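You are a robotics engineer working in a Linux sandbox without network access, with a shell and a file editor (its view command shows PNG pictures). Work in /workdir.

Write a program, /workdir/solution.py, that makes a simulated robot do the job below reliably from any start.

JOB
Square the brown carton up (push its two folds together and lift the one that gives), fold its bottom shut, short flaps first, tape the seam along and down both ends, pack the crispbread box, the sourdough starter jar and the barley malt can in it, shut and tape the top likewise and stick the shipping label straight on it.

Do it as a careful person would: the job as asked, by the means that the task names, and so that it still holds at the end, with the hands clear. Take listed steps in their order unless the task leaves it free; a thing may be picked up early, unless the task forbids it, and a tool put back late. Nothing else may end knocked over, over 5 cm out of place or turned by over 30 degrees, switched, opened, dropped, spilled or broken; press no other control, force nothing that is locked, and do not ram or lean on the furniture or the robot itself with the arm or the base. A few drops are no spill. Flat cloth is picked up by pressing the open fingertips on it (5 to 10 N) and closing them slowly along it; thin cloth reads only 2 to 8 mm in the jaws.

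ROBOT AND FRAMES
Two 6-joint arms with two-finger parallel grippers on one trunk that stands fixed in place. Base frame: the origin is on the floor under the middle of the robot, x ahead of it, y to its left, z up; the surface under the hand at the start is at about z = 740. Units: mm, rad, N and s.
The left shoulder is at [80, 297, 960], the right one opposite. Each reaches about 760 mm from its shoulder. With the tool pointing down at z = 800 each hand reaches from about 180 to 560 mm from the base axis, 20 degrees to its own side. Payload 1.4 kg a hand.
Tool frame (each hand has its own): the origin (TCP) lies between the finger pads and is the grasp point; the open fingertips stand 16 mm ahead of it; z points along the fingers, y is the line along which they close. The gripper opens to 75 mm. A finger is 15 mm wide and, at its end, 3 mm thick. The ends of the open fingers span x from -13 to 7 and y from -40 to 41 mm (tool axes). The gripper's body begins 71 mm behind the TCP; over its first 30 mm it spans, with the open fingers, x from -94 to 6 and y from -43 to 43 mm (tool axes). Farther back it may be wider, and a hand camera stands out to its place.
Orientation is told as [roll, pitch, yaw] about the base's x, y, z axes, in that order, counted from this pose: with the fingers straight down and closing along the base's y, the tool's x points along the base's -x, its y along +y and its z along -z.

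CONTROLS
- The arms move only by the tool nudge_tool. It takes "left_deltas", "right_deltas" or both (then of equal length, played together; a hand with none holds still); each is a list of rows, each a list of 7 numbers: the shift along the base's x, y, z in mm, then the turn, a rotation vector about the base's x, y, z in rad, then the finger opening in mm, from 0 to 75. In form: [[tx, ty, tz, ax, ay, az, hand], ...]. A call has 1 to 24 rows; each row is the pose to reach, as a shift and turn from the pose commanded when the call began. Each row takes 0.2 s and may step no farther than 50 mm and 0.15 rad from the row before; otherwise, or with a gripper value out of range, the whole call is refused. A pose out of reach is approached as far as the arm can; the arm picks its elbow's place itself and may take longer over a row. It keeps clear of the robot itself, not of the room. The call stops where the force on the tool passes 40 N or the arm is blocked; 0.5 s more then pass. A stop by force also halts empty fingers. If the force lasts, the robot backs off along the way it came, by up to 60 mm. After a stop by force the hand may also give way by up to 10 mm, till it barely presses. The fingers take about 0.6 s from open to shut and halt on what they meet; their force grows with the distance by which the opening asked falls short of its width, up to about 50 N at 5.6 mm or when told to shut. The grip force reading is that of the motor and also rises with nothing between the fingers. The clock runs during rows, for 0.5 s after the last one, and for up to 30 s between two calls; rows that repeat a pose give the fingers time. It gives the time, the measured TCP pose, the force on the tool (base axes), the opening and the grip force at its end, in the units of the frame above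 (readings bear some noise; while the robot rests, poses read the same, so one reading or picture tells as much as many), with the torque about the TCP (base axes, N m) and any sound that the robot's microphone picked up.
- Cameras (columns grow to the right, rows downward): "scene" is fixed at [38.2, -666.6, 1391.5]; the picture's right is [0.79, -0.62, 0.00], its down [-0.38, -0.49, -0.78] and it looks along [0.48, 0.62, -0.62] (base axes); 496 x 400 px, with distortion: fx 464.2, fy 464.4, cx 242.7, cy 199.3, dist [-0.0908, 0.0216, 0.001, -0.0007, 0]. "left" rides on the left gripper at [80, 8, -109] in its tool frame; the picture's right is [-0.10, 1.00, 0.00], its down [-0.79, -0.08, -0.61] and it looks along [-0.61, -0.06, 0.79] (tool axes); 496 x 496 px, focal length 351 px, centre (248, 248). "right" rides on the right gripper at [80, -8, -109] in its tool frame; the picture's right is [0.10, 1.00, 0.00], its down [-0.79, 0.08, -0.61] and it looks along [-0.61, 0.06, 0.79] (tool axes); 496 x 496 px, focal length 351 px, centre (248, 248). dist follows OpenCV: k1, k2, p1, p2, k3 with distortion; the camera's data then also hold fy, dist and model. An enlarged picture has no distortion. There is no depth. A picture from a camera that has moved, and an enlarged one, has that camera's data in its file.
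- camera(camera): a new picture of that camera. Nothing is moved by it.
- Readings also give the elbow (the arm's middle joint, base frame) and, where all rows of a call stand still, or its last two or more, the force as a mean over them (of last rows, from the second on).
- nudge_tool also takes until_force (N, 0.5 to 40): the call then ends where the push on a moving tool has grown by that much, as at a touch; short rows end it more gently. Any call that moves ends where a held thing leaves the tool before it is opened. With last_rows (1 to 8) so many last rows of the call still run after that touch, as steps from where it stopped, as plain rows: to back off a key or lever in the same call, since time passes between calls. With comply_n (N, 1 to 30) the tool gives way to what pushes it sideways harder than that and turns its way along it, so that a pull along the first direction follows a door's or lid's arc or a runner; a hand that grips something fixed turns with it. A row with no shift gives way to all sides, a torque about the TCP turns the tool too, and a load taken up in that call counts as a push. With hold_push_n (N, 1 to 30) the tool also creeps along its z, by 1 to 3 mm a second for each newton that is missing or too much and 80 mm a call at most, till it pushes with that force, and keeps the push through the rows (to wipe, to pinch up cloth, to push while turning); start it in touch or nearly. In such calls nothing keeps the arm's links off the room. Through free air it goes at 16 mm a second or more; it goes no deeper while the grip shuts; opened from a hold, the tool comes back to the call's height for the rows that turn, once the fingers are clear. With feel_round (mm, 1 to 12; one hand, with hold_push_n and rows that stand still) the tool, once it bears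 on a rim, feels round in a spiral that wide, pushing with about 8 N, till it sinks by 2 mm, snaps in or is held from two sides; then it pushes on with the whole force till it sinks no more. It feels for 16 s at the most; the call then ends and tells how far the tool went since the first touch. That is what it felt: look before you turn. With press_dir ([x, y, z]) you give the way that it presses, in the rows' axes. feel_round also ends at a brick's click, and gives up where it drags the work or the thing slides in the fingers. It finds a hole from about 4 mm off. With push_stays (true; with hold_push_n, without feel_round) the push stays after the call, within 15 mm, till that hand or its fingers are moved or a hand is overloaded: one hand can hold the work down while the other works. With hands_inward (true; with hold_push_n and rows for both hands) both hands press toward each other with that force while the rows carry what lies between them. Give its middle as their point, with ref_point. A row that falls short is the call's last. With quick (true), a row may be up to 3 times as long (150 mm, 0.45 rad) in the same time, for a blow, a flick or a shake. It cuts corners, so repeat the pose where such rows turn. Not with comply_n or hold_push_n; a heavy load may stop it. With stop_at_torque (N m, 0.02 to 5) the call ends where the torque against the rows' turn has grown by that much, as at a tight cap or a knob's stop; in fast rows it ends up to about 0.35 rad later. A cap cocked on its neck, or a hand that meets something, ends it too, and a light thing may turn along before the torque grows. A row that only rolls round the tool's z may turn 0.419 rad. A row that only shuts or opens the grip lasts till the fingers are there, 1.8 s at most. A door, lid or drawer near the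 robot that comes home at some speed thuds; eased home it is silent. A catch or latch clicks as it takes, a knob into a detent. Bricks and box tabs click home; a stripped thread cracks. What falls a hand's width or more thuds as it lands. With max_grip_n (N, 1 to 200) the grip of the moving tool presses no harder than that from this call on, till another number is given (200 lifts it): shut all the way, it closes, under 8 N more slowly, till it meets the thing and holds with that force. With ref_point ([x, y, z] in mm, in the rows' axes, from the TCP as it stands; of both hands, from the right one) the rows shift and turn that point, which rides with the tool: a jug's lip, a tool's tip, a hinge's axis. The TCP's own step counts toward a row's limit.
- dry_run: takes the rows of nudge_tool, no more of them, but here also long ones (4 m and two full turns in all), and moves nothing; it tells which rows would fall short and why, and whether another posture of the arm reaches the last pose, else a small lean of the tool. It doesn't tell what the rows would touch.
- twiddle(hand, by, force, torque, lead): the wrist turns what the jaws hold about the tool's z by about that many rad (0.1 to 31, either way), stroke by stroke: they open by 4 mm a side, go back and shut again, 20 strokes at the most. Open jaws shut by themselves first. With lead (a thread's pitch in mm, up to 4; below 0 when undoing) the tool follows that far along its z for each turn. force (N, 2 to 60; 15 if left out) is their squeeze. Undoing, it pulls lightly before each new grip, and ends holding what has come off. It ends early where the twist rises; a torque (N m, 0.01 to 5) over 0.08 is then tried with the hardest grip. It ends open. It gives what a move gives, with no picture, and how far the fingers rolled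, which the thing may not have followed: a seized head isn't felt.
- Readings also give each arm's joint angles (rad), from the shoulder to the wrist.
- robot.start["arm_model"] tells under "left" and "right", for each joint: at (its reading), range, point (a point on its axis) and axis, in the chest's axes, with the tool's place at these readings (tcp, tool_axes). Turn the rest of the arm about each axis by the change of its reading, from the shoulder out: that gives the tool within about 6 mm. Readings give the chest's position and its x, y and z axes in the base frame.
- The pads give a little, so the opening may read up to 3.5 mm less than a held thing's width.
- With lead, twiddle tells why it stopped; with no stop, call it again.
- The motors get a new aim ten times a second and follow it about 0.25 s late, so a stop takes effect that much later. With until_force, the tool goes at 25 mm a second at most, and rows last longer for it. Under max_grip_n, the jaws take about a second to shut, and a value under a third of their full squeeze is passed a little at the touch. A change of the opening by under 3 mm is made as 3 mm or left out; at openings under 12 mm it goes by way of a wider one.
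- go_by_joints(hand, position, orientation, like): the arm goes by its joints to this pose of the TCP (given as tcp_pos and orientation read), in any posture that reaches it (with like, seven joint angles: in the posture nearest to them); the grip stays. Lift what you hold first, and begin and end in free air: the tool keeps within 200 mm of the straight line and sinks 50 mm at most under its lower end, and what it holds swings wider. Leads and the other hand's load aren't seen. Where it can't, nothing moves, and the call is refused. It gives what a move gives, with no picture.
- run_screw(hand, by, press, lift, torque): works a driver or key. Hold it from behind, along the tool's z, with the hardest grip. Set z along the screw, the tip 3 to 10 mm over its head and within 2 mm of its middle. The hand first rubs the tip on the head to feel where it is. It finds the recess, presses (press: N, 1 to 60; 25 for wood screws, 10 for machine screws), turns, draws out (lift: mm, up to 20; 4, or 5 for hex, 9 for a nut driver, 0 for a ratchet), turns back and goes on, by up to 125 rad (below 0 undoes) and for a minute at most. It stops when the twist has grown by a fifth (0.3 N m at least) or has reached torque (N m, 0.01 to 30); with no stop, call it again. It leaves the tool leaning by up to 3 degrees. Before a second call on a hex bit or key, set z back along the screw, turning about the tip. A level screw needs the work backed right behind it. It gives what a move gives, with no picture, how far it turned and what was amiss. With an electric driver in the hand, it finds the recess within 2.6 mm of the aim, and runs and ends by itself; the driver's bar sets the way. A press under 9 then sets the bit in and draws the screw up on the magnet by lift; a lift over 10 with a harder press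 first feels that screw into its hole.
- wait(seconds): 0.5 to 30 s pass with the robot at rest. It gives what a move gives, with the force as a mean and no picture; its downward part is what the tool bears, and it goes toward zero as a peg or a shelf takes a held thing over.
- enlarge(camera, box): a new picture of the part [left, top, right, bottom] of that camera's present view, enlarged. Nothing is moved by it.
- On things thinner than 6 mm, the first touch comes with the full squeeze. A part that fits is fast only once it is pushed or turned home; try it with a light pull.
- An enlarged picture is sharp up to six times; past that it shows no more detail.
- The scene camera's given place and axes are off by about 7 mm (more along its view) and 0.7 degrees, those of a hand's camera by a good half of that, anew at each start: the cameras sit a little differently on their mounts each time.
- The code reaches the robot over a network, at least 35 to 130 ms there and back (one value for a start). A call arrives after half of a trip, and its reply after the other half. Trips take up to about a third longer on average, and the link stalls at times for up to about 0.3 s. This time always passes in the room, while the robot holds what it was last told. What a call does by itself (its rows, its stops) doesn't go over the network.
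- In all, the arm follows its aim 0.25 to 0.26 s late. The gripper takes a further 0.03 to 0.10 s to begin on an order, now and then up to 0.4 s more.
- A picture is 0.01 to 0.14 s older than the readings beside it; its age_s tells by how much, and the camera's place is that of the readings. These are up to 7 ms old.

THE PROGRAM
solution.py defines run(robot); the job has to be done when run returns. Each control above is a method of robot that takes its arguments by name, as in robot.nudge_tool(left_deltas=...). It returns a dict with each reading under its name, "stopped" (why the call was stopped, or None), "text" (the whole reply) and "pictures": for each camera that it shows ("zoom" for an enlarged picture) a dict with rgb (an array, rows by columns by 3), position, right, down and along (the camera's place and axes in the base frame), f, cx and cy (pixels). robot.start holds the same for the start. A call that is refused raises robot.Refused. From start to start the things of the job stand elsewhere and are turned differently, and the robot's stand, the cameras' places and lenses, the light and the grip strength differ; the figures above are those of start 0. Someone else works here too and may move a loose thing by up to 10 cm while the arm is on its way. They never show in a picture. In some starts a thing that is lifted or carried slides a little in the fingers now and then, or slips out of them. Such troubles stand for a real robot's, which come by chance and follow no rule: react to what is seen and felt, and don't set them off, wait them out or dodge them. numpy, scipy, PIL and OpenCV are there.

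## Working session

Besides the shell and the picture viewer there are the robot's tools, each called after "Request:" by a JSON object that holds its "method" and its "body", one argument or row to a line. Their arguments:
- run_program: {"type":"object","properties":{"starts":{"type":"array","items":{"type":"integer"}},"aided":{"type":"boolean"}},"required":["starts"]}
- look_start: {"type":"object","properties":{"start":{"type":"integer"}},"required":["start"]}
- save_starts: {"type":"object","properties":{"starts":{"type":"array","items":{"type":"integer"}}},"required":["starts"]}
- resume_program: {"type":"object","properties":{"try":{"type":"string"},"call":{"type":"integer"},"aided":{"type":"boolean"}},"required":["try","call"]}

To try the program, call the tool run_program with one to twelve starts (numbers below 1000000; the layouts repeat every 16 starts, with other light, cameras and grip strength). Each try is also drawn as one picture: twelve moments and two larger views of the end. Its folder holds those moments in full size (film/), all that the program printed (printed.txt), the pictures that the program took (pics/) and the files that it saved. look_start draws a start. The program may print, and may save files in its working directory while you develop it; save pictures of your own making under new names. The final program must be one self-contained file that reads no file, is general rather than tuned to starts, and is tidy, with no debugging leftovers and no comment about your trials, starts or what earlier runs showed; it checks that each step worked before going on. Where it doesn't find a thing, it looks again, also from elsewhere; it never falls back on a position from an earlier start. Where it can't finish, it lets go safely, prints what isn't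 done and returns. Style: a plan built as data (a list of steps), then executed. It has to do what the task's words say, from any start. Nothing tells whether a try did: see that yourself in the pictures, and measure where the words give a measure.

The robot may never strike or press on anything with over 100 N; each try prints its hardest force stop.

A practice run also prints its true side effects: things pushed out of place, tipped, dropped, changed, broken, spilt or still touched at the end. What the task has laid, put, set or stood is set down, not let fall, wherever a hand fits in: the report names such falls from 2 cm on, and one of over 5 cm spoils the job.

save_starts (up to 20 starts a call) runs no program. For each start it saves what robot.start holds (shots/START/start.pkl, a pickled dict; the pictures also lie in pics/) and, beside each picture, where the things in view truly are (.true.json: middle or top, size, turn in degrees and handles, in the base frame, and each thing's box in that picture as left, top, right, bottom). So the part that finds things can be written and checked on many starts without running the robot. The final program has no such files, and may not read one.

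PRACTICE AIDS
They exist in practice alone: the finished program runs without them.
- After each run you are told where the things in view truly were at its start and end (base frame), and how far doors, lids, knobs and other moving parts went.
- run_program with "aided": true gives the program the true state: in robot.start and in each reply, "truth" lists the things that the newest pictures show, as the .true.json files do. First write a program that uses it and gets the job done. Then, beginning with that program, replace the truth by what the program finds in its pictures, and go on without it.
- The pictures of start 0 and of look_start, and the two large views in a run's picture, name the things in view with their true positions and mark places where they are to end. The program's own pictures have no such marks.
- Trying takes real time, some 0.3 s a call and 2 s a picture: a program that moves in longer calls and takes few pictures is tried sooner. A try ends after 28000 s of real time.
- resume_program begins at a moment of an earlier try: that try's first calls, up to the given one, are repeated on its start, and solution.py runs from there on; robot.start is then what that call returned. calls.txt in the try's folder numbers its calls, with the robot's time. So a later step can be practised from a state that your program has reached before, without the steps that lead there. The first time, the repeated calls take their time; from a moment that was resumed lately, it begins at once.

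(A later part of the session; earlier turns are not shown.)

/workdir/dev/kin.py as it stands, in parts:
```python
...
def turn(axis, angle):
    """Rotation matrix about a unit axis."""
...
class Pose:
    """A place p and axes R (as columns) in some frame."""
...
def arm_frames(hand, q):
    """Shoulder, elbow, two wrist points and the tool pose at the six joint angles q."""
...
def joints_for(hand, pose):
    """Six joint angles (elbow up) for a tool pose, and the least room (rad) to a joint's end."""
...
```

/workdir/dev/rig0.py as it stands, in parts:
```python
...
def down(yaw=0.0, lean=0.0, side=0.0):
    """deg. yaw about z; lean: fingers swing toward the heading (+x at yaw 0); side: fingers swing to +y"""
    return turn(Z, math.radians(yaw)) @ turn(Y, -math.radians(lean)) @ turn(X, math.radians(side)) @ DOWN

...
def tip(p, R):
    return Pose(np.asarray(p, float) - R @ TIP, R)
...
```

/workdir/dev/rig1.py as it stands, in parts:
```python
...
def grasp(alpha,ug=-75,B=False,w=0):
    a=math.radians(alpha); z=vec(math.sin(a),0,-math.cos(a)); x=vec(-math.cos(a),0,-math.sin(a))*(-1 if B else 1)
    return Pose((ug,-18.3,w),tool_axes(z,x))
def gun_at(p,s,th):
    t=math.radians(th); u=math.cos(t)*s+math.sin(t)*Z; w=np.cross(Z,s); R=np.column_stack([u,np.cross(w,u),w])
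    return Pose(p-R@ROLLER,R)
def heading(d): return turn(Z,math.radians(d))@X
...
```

View /workdir/tmp/a.png

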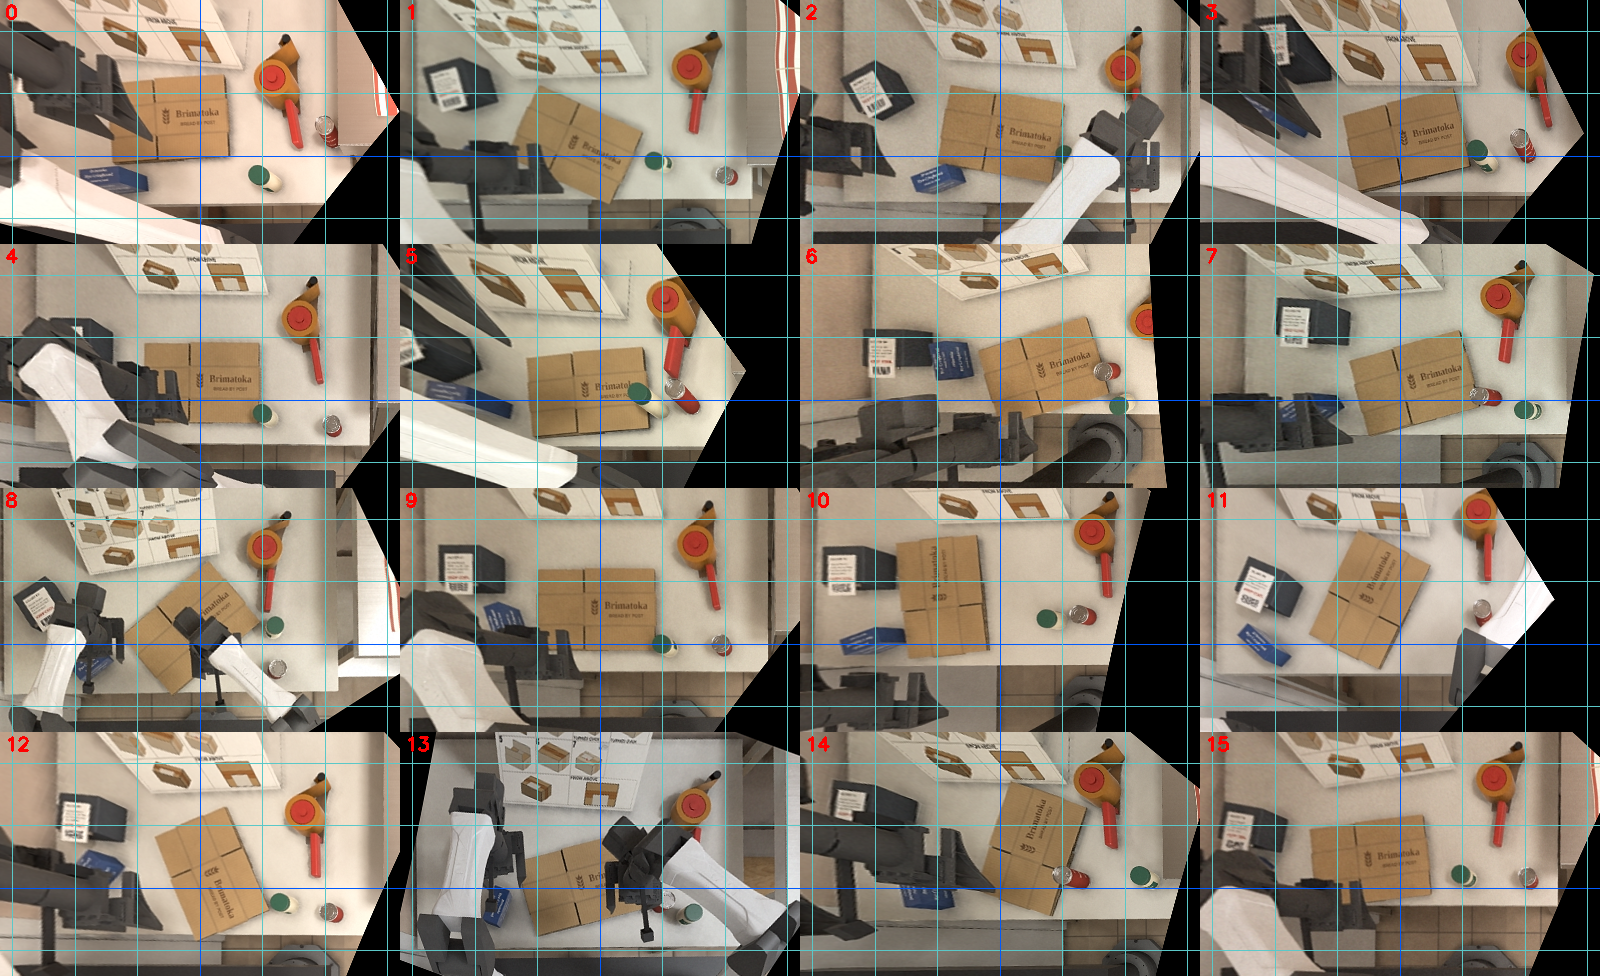

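```bash
cd /workdir
cat > dev/hull.py <<'E'
from rig1 import *
def hand_balls(hand, gap=0):
    s=SIDE[hand]; b=[]
    for sg in (1,-1):
        for x,z,r,t in ((-3,12,5,2),(-8,-5,10,3),(-14,-25,15,6),(-10,-50,16,10),(-42,-52,18,10),(-68,-62,12,8)): b.append((x,sg*(gap/2+t),z,r))
    b+=[(x,y,-87,19) for x in (-77,-44,-11) for y in (-26,0,26)]
    b+=[(-44,0,z,33) for z in (-120,-145,-166)]+[(85,8*s,-120,19),(55,6*s,-130,9),(25,3*s,-138,9)]
    return np.array(b,float)
def balls(hand,pose,gap=0):
    q=joints_for(hand,pose)[0]; sh,el,wr,ce,T=arm_frames(hand,q); b=hand_balls(hand,gap)
    out=[np.c_[T(b[:,:3]),b[:,3]]]
    ax=(T.R@DOWN@turn(Z,-SIDE[hand]*q[5]))@X
    out.append([[*(ce+ax*d),33] for d in (40,68)])
    out.append([[*(a+(c-a)*t),r] for a,c,r in ((sh,el,48),(el,wr,42)) for t in np.linspace(0,1,8)]); out.append([[*(wr+(ce-wr)*t),40] for t in (0,.5)]+[[60,300*SIDE[hand],910,55]])
    return np.vstack(out)
GUN=np.array([(u,-18,0,17) for u in (-140,-115,-90,-65,-40)]+[(36+25*math.cos(t),10+25*math.sin(t),0,33) for t in np.arange(0,6.28,1.05)]+[(100,-30,0,32),(135,-42,0,27),(-10,-15,-15,22)],float)
def gun_balls(P): return np.c_[P(GUN[:,:3]),GUN[:,3]]
def apart(A,B): return (np.linalg.norm(A[:,None,:3]-B[None,:,:3],axis=2)-A[:,None,3]-B[None,:,3]).min()
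def off_box(A,P,half):
    d=np.abs(P.inv()(A[:,:3]))-half; return (np.linalg.norm(np.maximum(d,0),axis=1)+np.minimum(d.max(1),0)-A[:,3]).min()
def off_body(A): return off_box(A[:-1][A[:-1,2]!=960] ,Pose((30,0,800)),vec(100,370,105))
E
cat > tmp/r1.py <<'E'
import sys; sys.path.insert(0,'/workdir/dev')
from hull import *
# check against the known refusal
G=Pose((-81.8,-26.9,9.9),grasp(14.5,B=True).R)
print('known',apart(balls('right',gun_at(vec(420,-25,865)+160*heading(126),heading(126),-142)*G),balls('left',Pose((400,400,900),down(0,20,0)))))
path=((-150,-58,-72),(-125,-58,-72),(-125,0,-72),(-110,12,-75),(-60,12,-80),(0,12,-95),(110,12,-125),(125,-60,-138),(150,-60,-138))
for hd in (135,145,155):
 for c in ((420,0),(470,0),(420,-50),(470,-50)):
  s=heading(hd); n=np.cross(Z,s); out=[]
  for al in (0,10):
    G=grasp(al,-62,B=True,w=-2); room=9; gap=999; xmin=999; lr=9
    for zt in (920,848):
        m=vec(*c,zt); best=(-999,)
        for yaw,lean,side in ((0,15,-40),(-20,20,-35),(0,25,-30),(0,10,-50),(20,0,-50),(0,25,-50)):
            LP=tip(m+0*s-55*n,down(yaw,lean,side)); LB=balls('left',LP); gp=999
            for d,z,th in path[4:]:
                S=gun_at(m+Z*z+d*s,s,th); gp=min(gp,apart(LB,np.vstack([balls('right',S*G,20),gun_balls(S)[:5]])))
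            if joints_for('left',LP)[1]>0.08: best=max(best,(gp,yaw,lean,side))
        gap=min(gap,best[0])
        for d,z,th in path:
            P=gun_at(m+Z*z+d*s,s,th)*G; room=min(room,joints_for('right',P)[1]); B=balls('right',P,20); xmin=min(xmin,off_box(B[:29],Pose((30,0,800)),vec(100,370,105)))
    out.append('a%d room %5.2f gap %4.0f body %4.0f %s'%(al,room,gap,xmin,best[1:]))
  print(hd,c,' | '.join(out))
E
python3 tmp/r1.py
```

```text
known -16.135083716530175
135 (420, 0) a0 room  0.35 gap   -1 body   12 (20, 0, -50) | a10 room  0.66 gap   -1 body   17 (20, 0, -50)
135 (470, 0) a0 room  0.37 gap    5 body   36 (0, 10, -50) | a10 room  0.67 gap    2 body   50 (0, 10, -50)
135 (420, -50) a0 room  0.24 gap   24 body   12 (20, 0, -50) | a10 room  0.58 gap   24 body   17 (20, 0, -50)
135 (470, -50) a0 room  0.26 gap   24 body   36 (0, 10, -50) | a10 room  0.57 gap   24 body   50 (0, 10, -50)
145 (420, 0) a0 room  0.22 gap   24 body    9 (0, 25, -50) | a10 room  0.54 gap   24 body    9 (0, 25, -50)
145 (470, 0) a0 room  0.24 gap   25 body   30 (0, 25, -50) | a10 room  0.53 gap   25 body   31 (0, 25, -50)
145 (420, -50) a0 room  0.12 gap   60 body    9 (0, 25, -50) | a10 room  0.46 gap   60 body    9 (0, 25, -50)
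145 (470, -50) a0 room  0.13 gap   55 body   30 (20, 0, -50) | a10 room  0.45 gap   55 body   31 (20, 0, -50)
155 (420, 0) a0 room  0.10 gap   75 body    9 (20, 0, -50) | a10 room  0.42 gap   75 body    8 (20, 0, -50)
155 (470, 0) a0 room  0.12 gap   70 body   19 (0, 25, -50) | a10 room -0.25 gap   70 body   22 (0, 25, -50)
155 (420, -50) a0 room  0.00 gap  111 body    9 (0, 10, -50) | a10 room  0.28 gap  111 body    8 (0, 10, -50)
155 (470, -50) a0 room  0.02 gap  106 body   19 (0, 10, -50) | a10 room -0.26 gap  106 body   22 (0, 10, -50)
```

```bash
cd /workdir; ls; ls dev runs | head -100
```

```text
dev
pics
runs
shots
solution.py
start0
tmp
dev:
__pycache__
cal1.py
cal2.py
cal3.py
cal_4.pkl
cal_9.pkl
cam0.py
hull.py
kin.py
l
lay.py
mock
mont.py
rig0.py
rig1.py

runs:
002_start13
003_start4
004_start13
004_start6
005_start4
006_start4
006_start9
007_start8
008_start4
009_start4
010_start4
011_start4
012_start4
013_start4
014_start4
015_start4
016_start4
017_start4
018_start4
019_start4
020_start4
021_start4
022_start4
023_start4
024_start4
025_start4
026_start4
027_start4
028_start4
029_start4
030_start4
031_start4
032_start4
033_start4
034_start4
035_start4
036_start4
```

```bash
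cd /workdir; cat dev/kin.py dev/rig0.py dev/rig1.py dev/hull.py
```

```text
import math
import numpy as np
from scipy.spatial.transform import Rotation

X, Y, Z = np.eye(3)
DOWN = np.diag([-1.0, 1.0, -1.0])
SIDE = {'left': 1.0, 'right': -1.0}
JOINT_RANGE = np.array([[-2.583, 3.019], [-1.536, 2.059], [0.035, 3.054],
                        [-1.536, 1.536], [0.035, 3.107], [-2.059, 2.059]])
UPPER_ARM, FOREARM, FOREARM_BEND = 264.0, math.hypot(245.0, 60.0), math.atan2(60.0, 245.0)


def vec(*values):
    return np.array(values, float)


def unit(v):
    return np.asarray(v, float) / np.linalg.norm(v)


def turn(axis, angle):
    """Rotation matrix about a unit axis."""
    x, y, z = axis
    c, s = math.cos(angle), math.sin(angle)
    k = 1.0 - c
    return np.array([[c + x * x * k, x * y * k - z * s, x * z * k + y * s],
                     [x * y * k + z * s, c + y * y * k, y * z * k - x * s],
                     [x * z * k - y * s, y * z * k + x * s, c + z * z * k]])


def rotvec(matrix):
    return Rotation.from_matrix(matrix).as_rotvec()


def from_rotvec(v):
    angle = math.sqrt(v[0] * v[0] + v[1] * v[1] + v[2] * v[2])
    return turn(np.asarray(v) / angle, angle) if angle > 1e-12 else np.eye(3)


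def wrap(angle):
    return (angle + math.pi) % (2 * math.pi) - math.pi


class Pose:
    """A place p and axes R (as columns) in some frame."""

    def __init__(self, p=(0, 0, 0), R=None):
        self.p = np.array(p, float)
        self.R = np.eye(3) if R is None else np.array(R, float)

    def __mul__(self, other):
        return Pose(self.p + self.R @ other.p, self.R @ other.R)

    def __call__(self, points):
        return np.asarray(points, float) @ self.R.T + self.p

    def inv(self):
        return Pose(-self.R.T @ self.p, self.R.T)

    def shifted(self, shift):
        return Pose(self.p + shift, self.R)

    def turned(self, axis, angle, about=None):
        q = turn(axis, angle)
        about = self.p if about is None else np.asarray(about, float)
        return Pose(about + q @ (self.p - about), q @ self.R)

    def toward(self, other, share):
        return Pose(self.p + share * (other.p - self.p),
                    from_rotvec(share * rotvec(other.R @ self.R.T)) @ self.R)


def tool_axes(along, back):
    """Tool axes with z along the fingers and x (the camera's side) as near to `back` as can be."""
    z = unit(along)
    x = unit(np.asarray(back, float) - z * np.dot(back, z))
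    return np.column_stack([x, np.cross(z, x), z])


def arm_frames(hand, q):
    """Shoulder, elbow, two wrist points and the tool pose at the six joint angles q."""
    s = SIDE[hand]
    plane = turn(Z, -s * q[0])
    shoulder = vec(60, 300 * s, 960) + plane @ vec(20, 0, 0)
    upper = plane @ turn(Y, q[1])
    elbow = shoulder + upper @ vec(0, 0, UPPER_ARM)
    fore = upper @ turn(Y, q[2] - math.pi / 2)
    wrist = elbow + fore @ vec(245, 0, 60)
    link = fore @ turn(Y, q[3] - math.pi / 2)
    centre = wrist + link @ vec(0, 0, -74)
    axes = link @ turn(X, s * (q[4] - math.pi / 2)) @ turn(Z, s * q[5]) @ DOWN
    return shoulder, elbow, wrist, centre, Pose(centre + axes @ vec(44, 0, 166.3), axes)


def joints_for(hand, pose):
    """Six joint angles (elbow up) for a tool pose, and the least room (rad) to a joint's end."""
    s = SIDE[hand]
    centre = pose.p - pose.R @ vec(44, 0, 166.3) - vec(60, 300 * s, 960)
    heading = math.atan2(centre[1], centre[0])
    local = turn(Z, -heading) @ pose.R
    sideways = math.asin(max(-1.0, min(1.0, local[1, 2])))
    pitch = math.atan2(-local[0, 2], -local[2, 2])
    rest = (turn(Y, pitch) @ turn(X, sideways)).T @ local @ DOWN
    roll = math.atan2(rest[1, 0], rest[0, 0])
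    out = math.hypot(centre[0], centre[1]) - 20 + 74 * math.sin(pitch)
    up = centre[2] + 74 * math.cos(pitch)
    span = math.hypot(out, up)
    cosine = (span ** 2 - UPPER_ARM ** 2 - FOREARM ** 2) / (2 * UPPER_ARM * FOREARM)
    bend = math.acos(max(-1.0, min(1.0, cosine)))
    shoulder = math.atan2(out, up) - math.atan2(FOREARM * math.sin(bend), UPPER_ARM + FOREARM * math.cos(bend))
    elbow = bend + FOREARM_BEND
    q = vec(-s * heading, shoulder, elbow, wrap(pitch + math.pi - shoulder - elbow),
            math.pi / 2 + s * sideways, s * roll)
    room = min(np.min(q - JOINT_RANGE[:, 0]), np.min(JOINT_RANGE[:, 1] - q), bend - 0.15)
    return q, (room if cosine < 1 else -0.15 - (cosine - 1))
from kin import *
import json, pickle, time, cv2
np.set_printoptions(precision=2, suppress=True, linewidth=170)
HANDS = ('left', 'right')

def down(yaw=0.0, lean=0.0, side=0.0):
    """deg. yaw about z; lean: fingers swing toward the heading (+x at yaw 0); side: fingers swing to +y"""
    return turn(Z, math.radians(yaw)) @ turn(Y, -math.radians(lean)) @ turn(X, math.radians(side)) @ DOWN

class Rig:
    def __init__(self, robot, state=None):
        self.robot = robot
        self.last = robot.start
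        self.truth = {}
        self.note(robot.start)
        self.cmd = {h: self.pose(h) for h in HANDS}
        self.gap = {h: float(np.clip(robot.start[h + '_finger_gap'], 0, 75)) for h in HANDS}
        self.n = 0
        self.log = []
        if state:
            for h in HANDS:
                self.cmd[h] = Pose(*state['cmd'][h]); self.gap[h] = state['gap'][h]
    def note(self, r):
        if 'left_tcp_pos' in r: self.last = r
        self.seen = set()
        for t in r.get('truth', []) or []:
            self.truth[t['name'].replace('brown carton ', '')] = t; self.seen.add(t['name'].replace('brown carton ', ''))
    def call(self, name, **kw):
        r = getattr(self.robot, name)(**kw)
        self.n += 1
        self.note(r)
        for l in r['text'].split('\n'):
            if name not in ('camera', 'enlarge') and not l.startswith(('clock', 'left_', 'right_', 'chest', 'right joints allow', 'left joints allow', 'truth')) and l.strip(): print('  >>', l[:200])
        return r
    def save(self):
        self.log.append(dict(n=self.n, cmd={h: (self.cmd[h].p, self.cmd[h].R) for h in HANDS}, gap=dict(self.gap), truth=dict(self.truth),
             last={k: v for k, v in self.last.items() if k != 'pictures'}))
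        pickle.dump(self.log, open('state.pkl', 'wb'))
    def pose(self, h):
        return Pose(self.last[h + '_tcp_pos'], Rotation.from_euler('xyz', self.last[h + '_orientation']).as_matrix() @ DOWN)
    def force(self, h): return np.array(self.last[h + '_wrist_force'])
    def move(self, left=None, right=None, step=40.0, rot=0.13, gap=None, hold=0, **kw):
        paths = {h: (p if isinstance(p, list) else [p]) for h, p in (('left', left), ('right', right)) if p is not None}
        for h, g in (gap or {}).items():
            self.gap[h] = g
            paths.setdefault(h, [self.cmd[h]])
        n = max(len(p) for p in paths.values())
        for h in paths: paths[h] = paths[h] + [paths[h][-1]] * (n - len(paths[h]))
        rows = {h: [] for h in paths}
        prev = {h: self.cmd[h] for h in paths}
        for i in range(n):
            k = max(1, max(math.ceil(max(np.linalg.norm(paths[h][i].p - prev[h].p) / step, np.linalg.norm(rotvec(paths[h][i].R @ prev[h].R.T)) / rot) - 1e-6) for h in paths))
            for h in paths:
                rows[h] += [prev[h].toward(paths[h][i], (j + 1) / k) for j in range(k)]
                prev[h] = paths[h][i]
        for h in rows:
            rows[h] += [rows[h][-1]] * hold
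            room = min(joints_for(h, p)[1] for p in rows[h])
            if room < 0: print('  !! out of reach', h, round(room, 3))
        total = len(next(iter(rows.values())))
        for a in range(0, total, 24):
            args = {}
            for h in rows:
                args[h + '_deltas'] = [[*map(float, p.p - self.cmd[h].p), *map(float, rotvec(p.R @ self.cmd[h].R.T)), float(self.gap[h])] for p in rows[h][a:a + 24]]
            r = self.call('nudge_tool', **args, **kw)
            if r['stopped']:
                print('  stopped:', r['stopped'])
                for h in rows: self.cmd[h] = self.pose(h)
                self.save()
                return r
            for h in rows: self.cmd[h] = rows[h][a:a + 24][-1]
            self.save()
        return r
    def grip(self, h, g, hold=3, **kw):
        return self.move(gap={h: g}, hold=hold, **kw)
    def joints(self, h, pose):
        q = joints_for(h, pose)[0]
        r = self.call('go_by_joints', hand=h, position=list(map(float, pose.p)), orientation=list(map(float, Rotation.from_matrix(pose.R @ DOWN).as_euler('xyz'))), like=list(map(float, np.insert(q, 2, 0))))
        self.cmd[h] = pose if not r['stopped'] else self.pose(h)
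        if r['stopped']: print('  stopped:', r['stopped'])
        self.save()
        return r
    def pic(self, cam):
        r = self.call('camera', camera=cam); self.save()
        return r['pictures'][cam]
    def zoom(self, cam, point, size):
        p = self.robot.start['pictures'].get(cam) if cam == 'scene' else None
        if cam == 'scene':
            p = p or self.scene
            d = np.asarray(point, float) - p['position']; z = d @ p['along']
            u, v = p['cx'] + p['f'] * (d @ p['right']) / z, p['cy'] + p['f'] * (d @ p['down']) / z
            s = size / 2 * p['f'] / z; W, H = 496, 400
        else:
            u, v = point; s = size / 2; W = H = 496
        box = [int(max(0, u - s)), int(max(0, v - s)), int(min(W, u + s)), int(min(H, v + s))]
        r = self.call('enlarge', camera=cam, box=box); self.save()
        return r['pictures']['zoom']
    def show(self, tag='', hands=HANDS):
        for h in hands:
            m = self.pose(h)
            print(f"[{self.n}] t={self.last['clock']:.1f} {tag} {h[0]} p={m.p} e={m.p - self.cmd[h].p} eR={np.degrees(rotvec(m.R @ self.cmd[h].R.T))} F={self.force(h)} T={np.array(self.last[h + '_torque'])} gap={self.last[h + '_finger_gap']}/{self.last[h + '_gripper_force']}")
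        for k in self.last:
            if 'sound' in k or 'hear' in k: print('   ', k, self.last[k])
    def box(self, tag=''):
        t = self.truth
        s = ' '.join(f"{''.join(w[0] for w in k.split())}={t[k]['now']:.0f}{'' if k in self.seen else '?'}" for k in sorted(t) if 'now' in t[k] and ('flap' in k or 'wall' in k))
        c = t.get('brown carton', {})
        print(f"[{self.n}] {tag} carton {c.get('centre')} yaw {c.get('yaw')} tilt {c.get('tilt')}{'' if 'brown carton' in self.seen else '?'} | {s}")

TIP = vec(-3, 0, 16)
def tip(p, R):
    return Pose(np.asarray(p, float) - R @ TIP, R)
def tip_of(pose): return pose(TIP)
def resume(robot, run, n):
    import glob
    log = pickle.load(open(glob.glob(f'/workdir/runs/{run}*/state.pkl')[0], 'rb'))
    st = [s for s in log if s['n'] <= n][-1]
    g = Rig(robot, st); g.n = n
    t = dict(st['truth']); t.update(g.truth); g.truth = t
    g.scene = pickle.load(open(f"/workdir/shots/{int(glob.glob(f'/workdir/runs/{run}*')[0].split('start')[1].split('_')[0])%16}/start.pkl", 'rb'))['pictures']['scene']
    return g

import builtins, sys
def quiet():
    sys.stdout = open('log.txt', 'w', buffering=1)
def cam_in_tool(hand):
    s = SIDE[hand]
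    cam = np.column_stack([[-0.1035 * s, 0.9946, 0], [-0.787, -0.0819 * s, -0.6115], [-0.608, -0.0633 * s, 0.7912]])
    u, _, vt = np.linalg.svd(cam)
    return Pose((80, 8 * s, -109), u @ vt)
from rig0 import *
import glob
DEAD = vec(6, 18.5, 17, 28, 21, 22) / 1000
def weight_torque(h, q):
    def V(q):
        sh, el, wr, ce, T = arm_frames(h, q)
        return 9.81e-3*(1.47*(sh[2]+el[2])/2+0.98*(el[2]+wr[2])/2+0.47*wr[2]+0.40*ce[2]+0.37*T((-44,0,-130))[2]+0.5*T((-35,0,-80))[2])
    v0 = V(q)
    return np.array([-(V(q+e*1e-5)-v0)/1e-5 for e in np.eye(6)])
KP = vec(80, 80, 80, 10, 10, 10)
FLEX = vec(0, 2.0, 2.0, 5, 5, 0) / 1000
class Rig(Rig):
    def __init__(self, robot, cal, state=None):
        self.robot = robot; self.last = robot.start; self.truth = {}; self.note(robot.start)
        self.cal = pickle.load(open(f'/workdir/dev/cal_{cal}.pkl', 'rb')); self.calname = cal
        self.scene = pickle.load(open(f'/workdir/shots/{cal}/start.pkl', 'rb'))['pictures']['scene']
        self.carry = {h: (0.0, np.zeros(3)) for h in HANDS}; self.mem = {}
        self.aim = {h: self.read(h) for h in HANDS}
        self.cmd = {h: self.pose(h) for h in HANDS}
        self.slack = {h: np.zeros(6) for h in HANDS}
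        self.gap = {h: 75.0 for h in HANDS}
        self.n = 0; self.log = []; self.load = {h: np.zeros(6) for h in HANDS}
        if state:
            self.n = state['n']; t = dict(state['truth']); t.update(self.truth); self.truth = t
            for h in HANDS:
                self.cmd[h] = Pose(*state['cmd'][h]); self.aim[h] = Pose(*state['aim'][h]); self.gap[h] = state['gap'][h]; self.slack[h] = state['slack'][h]
            self.load = state.get('load', self.load); self.carry = state.get('carry', self.carry); self.mem = state.get('mem', {})
    def save(self):
        self.log.append(dict(n=self.n, cal=self.calname, cmd={h: (self.cmd[h].p, self.cmd[h].R) for h in HANDS}, aim={h: (self.aim[h].p, self.aim[h].R) for h in HANDS}, slack=dict(self.slack), load=dict(self.load), carry=dict(self.carry), mem=dict(self.mem), gap=dict(self.gap), truth=dict(self.truth), last={k: v for k, v in self.last.items() if k != 'pictures'}))
        pickle.dump(self.log, open('state.pkl', 'wb'))
    def q(self, h): return np.delete(self.last[h + '_joint angles'], 2)
    def read(self, h): return Pose(self.last[h + '_tcp_pos'], Rotation.from_euler('xyz', self.last[h + '_orientation']).as_matrix() @ DOWN)
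    def held(self, h, q):
        W, c = self.carry[h]
        if not W: return np.zeros(6)
        return jac(h, q).T @ np.r_[W * Z, np.cross(arm_frames(h, q)[-1].R @ c, W * Z) / 1000]
    def bias(self, h, q): return self.cal[h][:6] / 1000 + FLEX * (weight_torque(h, q) - self.held(h, q))
    def pose(self, h):
        q = joints_for(h, self.read(h))[0]
        return arm_frames(h, q + self.bias(h, q))[-1]
    def move(self, left=None, right=None, step=35.0, rot=0.1, gap=None, hold=0, ff=1.0, push=None, **kw):
        paths = {h: (p if isinstance(p, list) else [p]) for h, p in (('left', left), ('right', right)) if p is not None}
        still = set()
        for h, g in (gap or {}).items():
            self.gap[h] = g
            if h not in paths: paths[h] = [self.cmd[h]]; still.add(h)
        load0 = dict(self.load)
        for h, f in (push or {}).items():
            paths.setdefault(h, [self.cmd[h]]); still.discard(h)
            at = paths[h][-1].R @ TIP if len(f) == 3 else None
            self.load[h] = np.r_[f, np.cross(at, f) / 1000] if len(f) == 3 else np.array(f, float)
        n = max(len(p) for p in paths.values())
        for h in paths: paths[h] = paths[h] + [paths[h][-1]] * (n - len(paths[h]))
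        rows = {h: [] for h in paths}; prev = {h: self.cmd[h] for h in paths}
        for i in range(n):
            k = max(1, max(math.ceil(max(np.linalg.norm(paths[h][i].p - prev[h].p) / step, np.linalg.norm(rotvec(paths[h][i].R @ prev[h].R.T)) / rot) - 1e-6) for h in paths))
            for h in paths:
                rows[h] += [prev[h].toward(paths[h][i], (j + 1) / k) for j in range(k)]; prev[h] = paths[h][i]
        aims = {}; slacks = {}
        for h in rows:
            rows[h] += [rows[h][-1]] * hold
            aims[h] = []; slacks[h] = []; s = self.slack[h].copy(); q0 = joints_for(h, self.cmd[h])[0]; worst = 1
            for i, P in enumerate(rows[h]):
                w = load0[h] + (self.load[h] - load0[h]) * (i + 1) / len(rows[h])
                q, room = joints_for(h, P); s = np.clip(s + (q - q0) / 0.002, -1, 1); q0 = q
                qc = q - self.bias(h, q) + self.held(h, q) / KP + ff * s * DEAD + (jac(h, q).T @ w / KP if w.any() else 0)
                worst = min(worst, room + 1 if room > -0.14 else room, np.min(qc - JOINT_RANGE[:, 0]), np.min(JOINT_RANGE[:, 1] - qc))
                qc = np.clip(qc, JOINT_RANGE[:, 0] + 0.01, JOINT_RANGE[:, 1] - 0.01)
                aims[h].append(self.aim[h] if h in still else arm_frames(h, qc)[-1]); slacks[h].append(s)
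            if worst < 0: print('  !! out of reach', h, round(worst, 3), 'q', q)
        seq = []; prev = dict(self.aim)
        for i in range(len(next(iter(rows.values())))):
            k = max(1, max(math.ceil(max(np.linalg.norm(aims[h][i].p - prev[h].p) / 49, np.linalg.norm(rotvec(aims[h][i].R @ prev[h].R.T)) / 0.147)) for h in rows))
            for j in range(k): seq.append((i, {h: prev[h].toward(aims[h][i], (j + 1) / k) for h in rows}))
            prev = {h: aims[h][i] for h in rows}
        for a in range(0, len(seq), 24):
            part = seq[a:a + 24]
            args = {h + '_deltas': [[*map(float, p[h].p - self.aim[h].p), *map(float, rotvec(p[h].R @ self.aim[h].R.T)), float(self.gap[h])] for _, p in part] for h in rows}
            r = self.call('nudge_tool', **args, **kw)
            if r['stopped']:
                print('  stopped:', r['stopped'])
                for h in rows: self.aim[h] = self.read(h); self.cmd[h] = self.pose(h); self.slack[h] = np.zeros(6); self.load[h] = np.zeros(6)
                self.save(); return r
            i = part[-1][0]
            for h in rows: self.aim[h] = part[-1][1][h]; self.cmd[h] = rows[h][i]; self.slack[h] = slacks[h][i]
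            self.save()
        return r
    def joints(self, h, pose):
        q = joints_for(h, pose)[0]; s = np.clip((q - joints_for(h, self.pose(h))[0]) / 0.01, -1, 1)
        qc = np.clip(q - self.bias(h, q) + self.held(h, q) / KP + s * DEAD, JOINT_RANGE[:, 0] + 0.03, JOINT_RANGE[:, 1] - 0.03); A = arm_frames(h, qc)[-1]
        r = self.call('go_by_joints', hand=h, position=list(map(float, A.p)), orientation=list(map(float, Rotation.from_matrix(A.R @ DOWN).as_euler('xyz'))), like=list(map(float, np.insert(qc, 2, 0))))
        self.aim[h] = A; self.cmd[h] = pose; self.slack[h] = s
        if r['stopped']: print('  stopped:', r['stopped']); self.aim[h] = self.read(h); self.cmd[h] = self.pose(h)
        self.save(); return r
    def show(self, tag='', hands=HANDS):
        for h in hands:
            m = self.pose(h); f = lambda v: '[' + ' '.join('%.1f' % x for x in v) + ']'
            print(f"[{self.n}] {tag} {h[0]} tip={f(tip_of(m))} e={f(m.p - self.cmd[h].p)} eR={f(np.degrees(rotvec(m.R @ self.cmd[h].R.T)))} F={f(self.force(h))} gap={self.last[h + '_finger_gap']}")
        for k in self.last:
            if 'sound' in k or 'hear' in k: print('   ', k, self.last[k])
    def box(self, tag=''):
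        t = self.truth
        s = ' '.join(f"{''.join(w[0] for w in k.split())}={t[k]['now']:.0f}{'' if k in self.seen else '?'}" for k in sorted(t) if 'now' in t[k] and ('flap' in k or 'wall' in k))
        c = t.get('brown carton', {})
        print(f"[{self.n}] {tag} C{c.get('centre')} y{c.get('yaw')} t{c.get('tilt')}{'' if 'brown carton' in self.seen else '?'} | {s}".replace('.0', ''))
def resume(robot, run, n):
    log = pickle.load(open(glob.glob(f'/workdir/runs/{run}*/state.pkl')[0], 'rb'))
    st = [s for s in log if s['n'] <= n][-1]
    assert st['n'] == n, st['n']
    return Rig(robot, st['cal'], st)
def jac(h,q):
    T=arm_frames(h,q)[-1]; J=[]
    for e in np.eye(6):
        U=arm_frames(h,q+e*1e-5)[-1]; J.append(np.r_[(U.p-T.p)/1000,rotvec(U.R@T.R.T)]/1e-5)
    return np.array(J).T

def qerr(g,h): return (joints_for(h,g.pose(h))[0]-joints_for(h,g.cmd[h])[0])*1000

ROLLER=vec(140,-47,0)
def grasp(alpha,ug=-75,B=False,w=0):
    a=math.radians(alpha); z=vec(math.sin(a),0,-math.cos(a)); x=vec(-math.cos(a),0,-math.sin(a))*(-1 if B else 1)
    return Pose((ug,-18.3,w),tool_axes(z,x))
def gun_at(p,s,th):
    t=math.radians(th); u=math.cos(t)*s+math.sin(t)*Z; w=np.cross(Z,s); R=np.column_stack([u,np.cross(w,u),w])
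    return Pose(p-R@ROLLER,R)
def heading(d): return turn(Z,math.radians(d))@X
def tr(g,*keys):
    for k in g.truth:
        if any(x in k for x in keys): print('   ',k,{a:b for a,b in g.truth[k].items() if a not in('name','box')},'' if k in g.seen else '(old)')
def look(g,h,point,size):
    C=g.pose(h)*cam_in_tool(h); d=C.inv()(point); return g.zoom(h,(248+351*d[0]/d[2],248+351*d[1]/d[2]),size*351/d[2])
def at_point(P,local,f): return np.r_[f,np.cross(P.R@local,f)/1000]
def jpath(h,*poses):
    qs=[p if isinstance(p,np.ndarray) else joints_for(h,p)[0] for p in poses]; out=[]
    for a,b in zip(qs,qs[1:]):
        n=max(1,int(np.ceil(np.abs(b-a).max()/0.07))); out+=[arm_frames(h,a+(b-a)*(i+1)/n)[-1] for i in range(n)]
    return out
def frame(g):
    """carton frame from the truth: origin at the tube's middle, x left->right wall, y bottom->top, z front->back"""
    t=g.truth; k=[k for k in ('back wall','left wall','right wall') if k in g.seen]
    if not k: return None
    ey=-unit(t[k[0]]['axis']); ex=None
    for f,sg in (('back bottom flap',1),('front bottom flap',-1),('back top flap',-1),('front top flap',1)):
        if f in g.seen: ex=sg*unit(t[f]['axis'])
    if ex is None: return None
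    ex=unit(ex-ey*(ex@ey)); R=np.column_stack([ex,ey,np.cross(ex,ey)])
    a=math.radians(t[k[0]]['now'] if k[0]!='back wall' else 180-t[k[0]]['now'])
    off={'back wall':vec(75*math.cos(a),0,75*math.sin(a)+1.75),'left wall':vec(-111.75,0,0),'right wall':vec(111.75,0,0)}[k[0]]
    return Pose(vec(*t[k[0]]['centre'])-R@off,R)
def fr(g,tag=''):
    F=frame(g); g.box(tag)
    if F: print('    mid',F.p.round(1),'ex',F.R[:,0].round(3),'ey',F.R[:,1].round(3))
    return F
def spring(g,h,local):
    """wrench (about the tool point `local`) that the joints' springs add for the present error"""
    q=joints_for(h,g.pose(h))[0]; qd=joints_for(h,g.cmd[h])[0]; J=jac(h,q); r=g.pose(h).R@local/1000
    w=np.linalg.solve(J@J.T+1e-4*np.eye(6),J@(KP*(qd-q))); return np.r_[w[:3],w[3:]-np.cross(r,w[:3])]
from rig1 import *
def hand_balls(hand, gap=0):
    s=SIDE[hand]; b=[]
    for sg in (1,-1):
        for x,z,r,t in ((-3,12,5,2),(-8,-5,10,3),(-14,-25,15,6),(-10,-50,16,10),(-42,-52,18,10),(-68,-62,12,8)): b.append((x,sg*(gap/2+t),z,r))
    b+=[(x,y,-87,19) for x in (-77,-44,-11) for y in (-26,0,26)]
    b+=[(-44,0,z,33) for z in (-120,-145,-166)]+[(85,8*s,-120,19),(55,6*s,-130,9),(25,3*s,-138,9)]
    return np.array(b,float)
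def balls(hand,pose,gap=0):
    q=joints_for(hand,pose)[0]; sh,el,wr,ce,T=arm_frames(hand,q); b=hand_balls(hand,gap)
    out=[np.c_[T(b[:,:3]),b[:,3]]]
    ax=(T.R@DOWN@turn(Z,-SIDE[hand]*q[5]))@X
    out.append([[*(ce+ax*d),33] for d in (40,68)])
    out.append([[*(a+(c-a)*t),r] for a,c,r in ((sh,el,48),(el,wr,42)) for t in np.linspace(0,1,8)]); out.append([[*(wr+(ce-wr)*t),40] for t in (0,.5)]+[[60,300*SIDE[hand],910,55]])
    return np.vstack(out)
GUN=np.array([(u,-18,0,17) for u in (-140,-115,-90,-65,-40)]+[(36+25*math.cos(t),10+25*math.sin(t),0,33) for t in np.arange(0,6.28,1.05)]+[(100,-30,0,32),(135,-42,0,27),(-10,-15,-15,22)],float)
def gun_balls(P): return np.c_[P(GUN[:,:3]),GUN[:,3]]
def apart(A,B): return (np.linalg.norm(A[:,None,:3]-B[None,:,:3],axis=2)-A[:,None,3]-B[None,:,3]).min()
def off_box(A,P,half):
    d=np.abs(P.inv()(A[:,:3]))-half; return (np.linalg.norm(np.maximum(d,0),axis=1)+np.minimum(d.max(1),0)-A[:,3]).min()
def off_body(A): return off_box(A[:-1][A[:-1,2]!=960] ,Pose((30,0,800)),vec(100,370,105))
```

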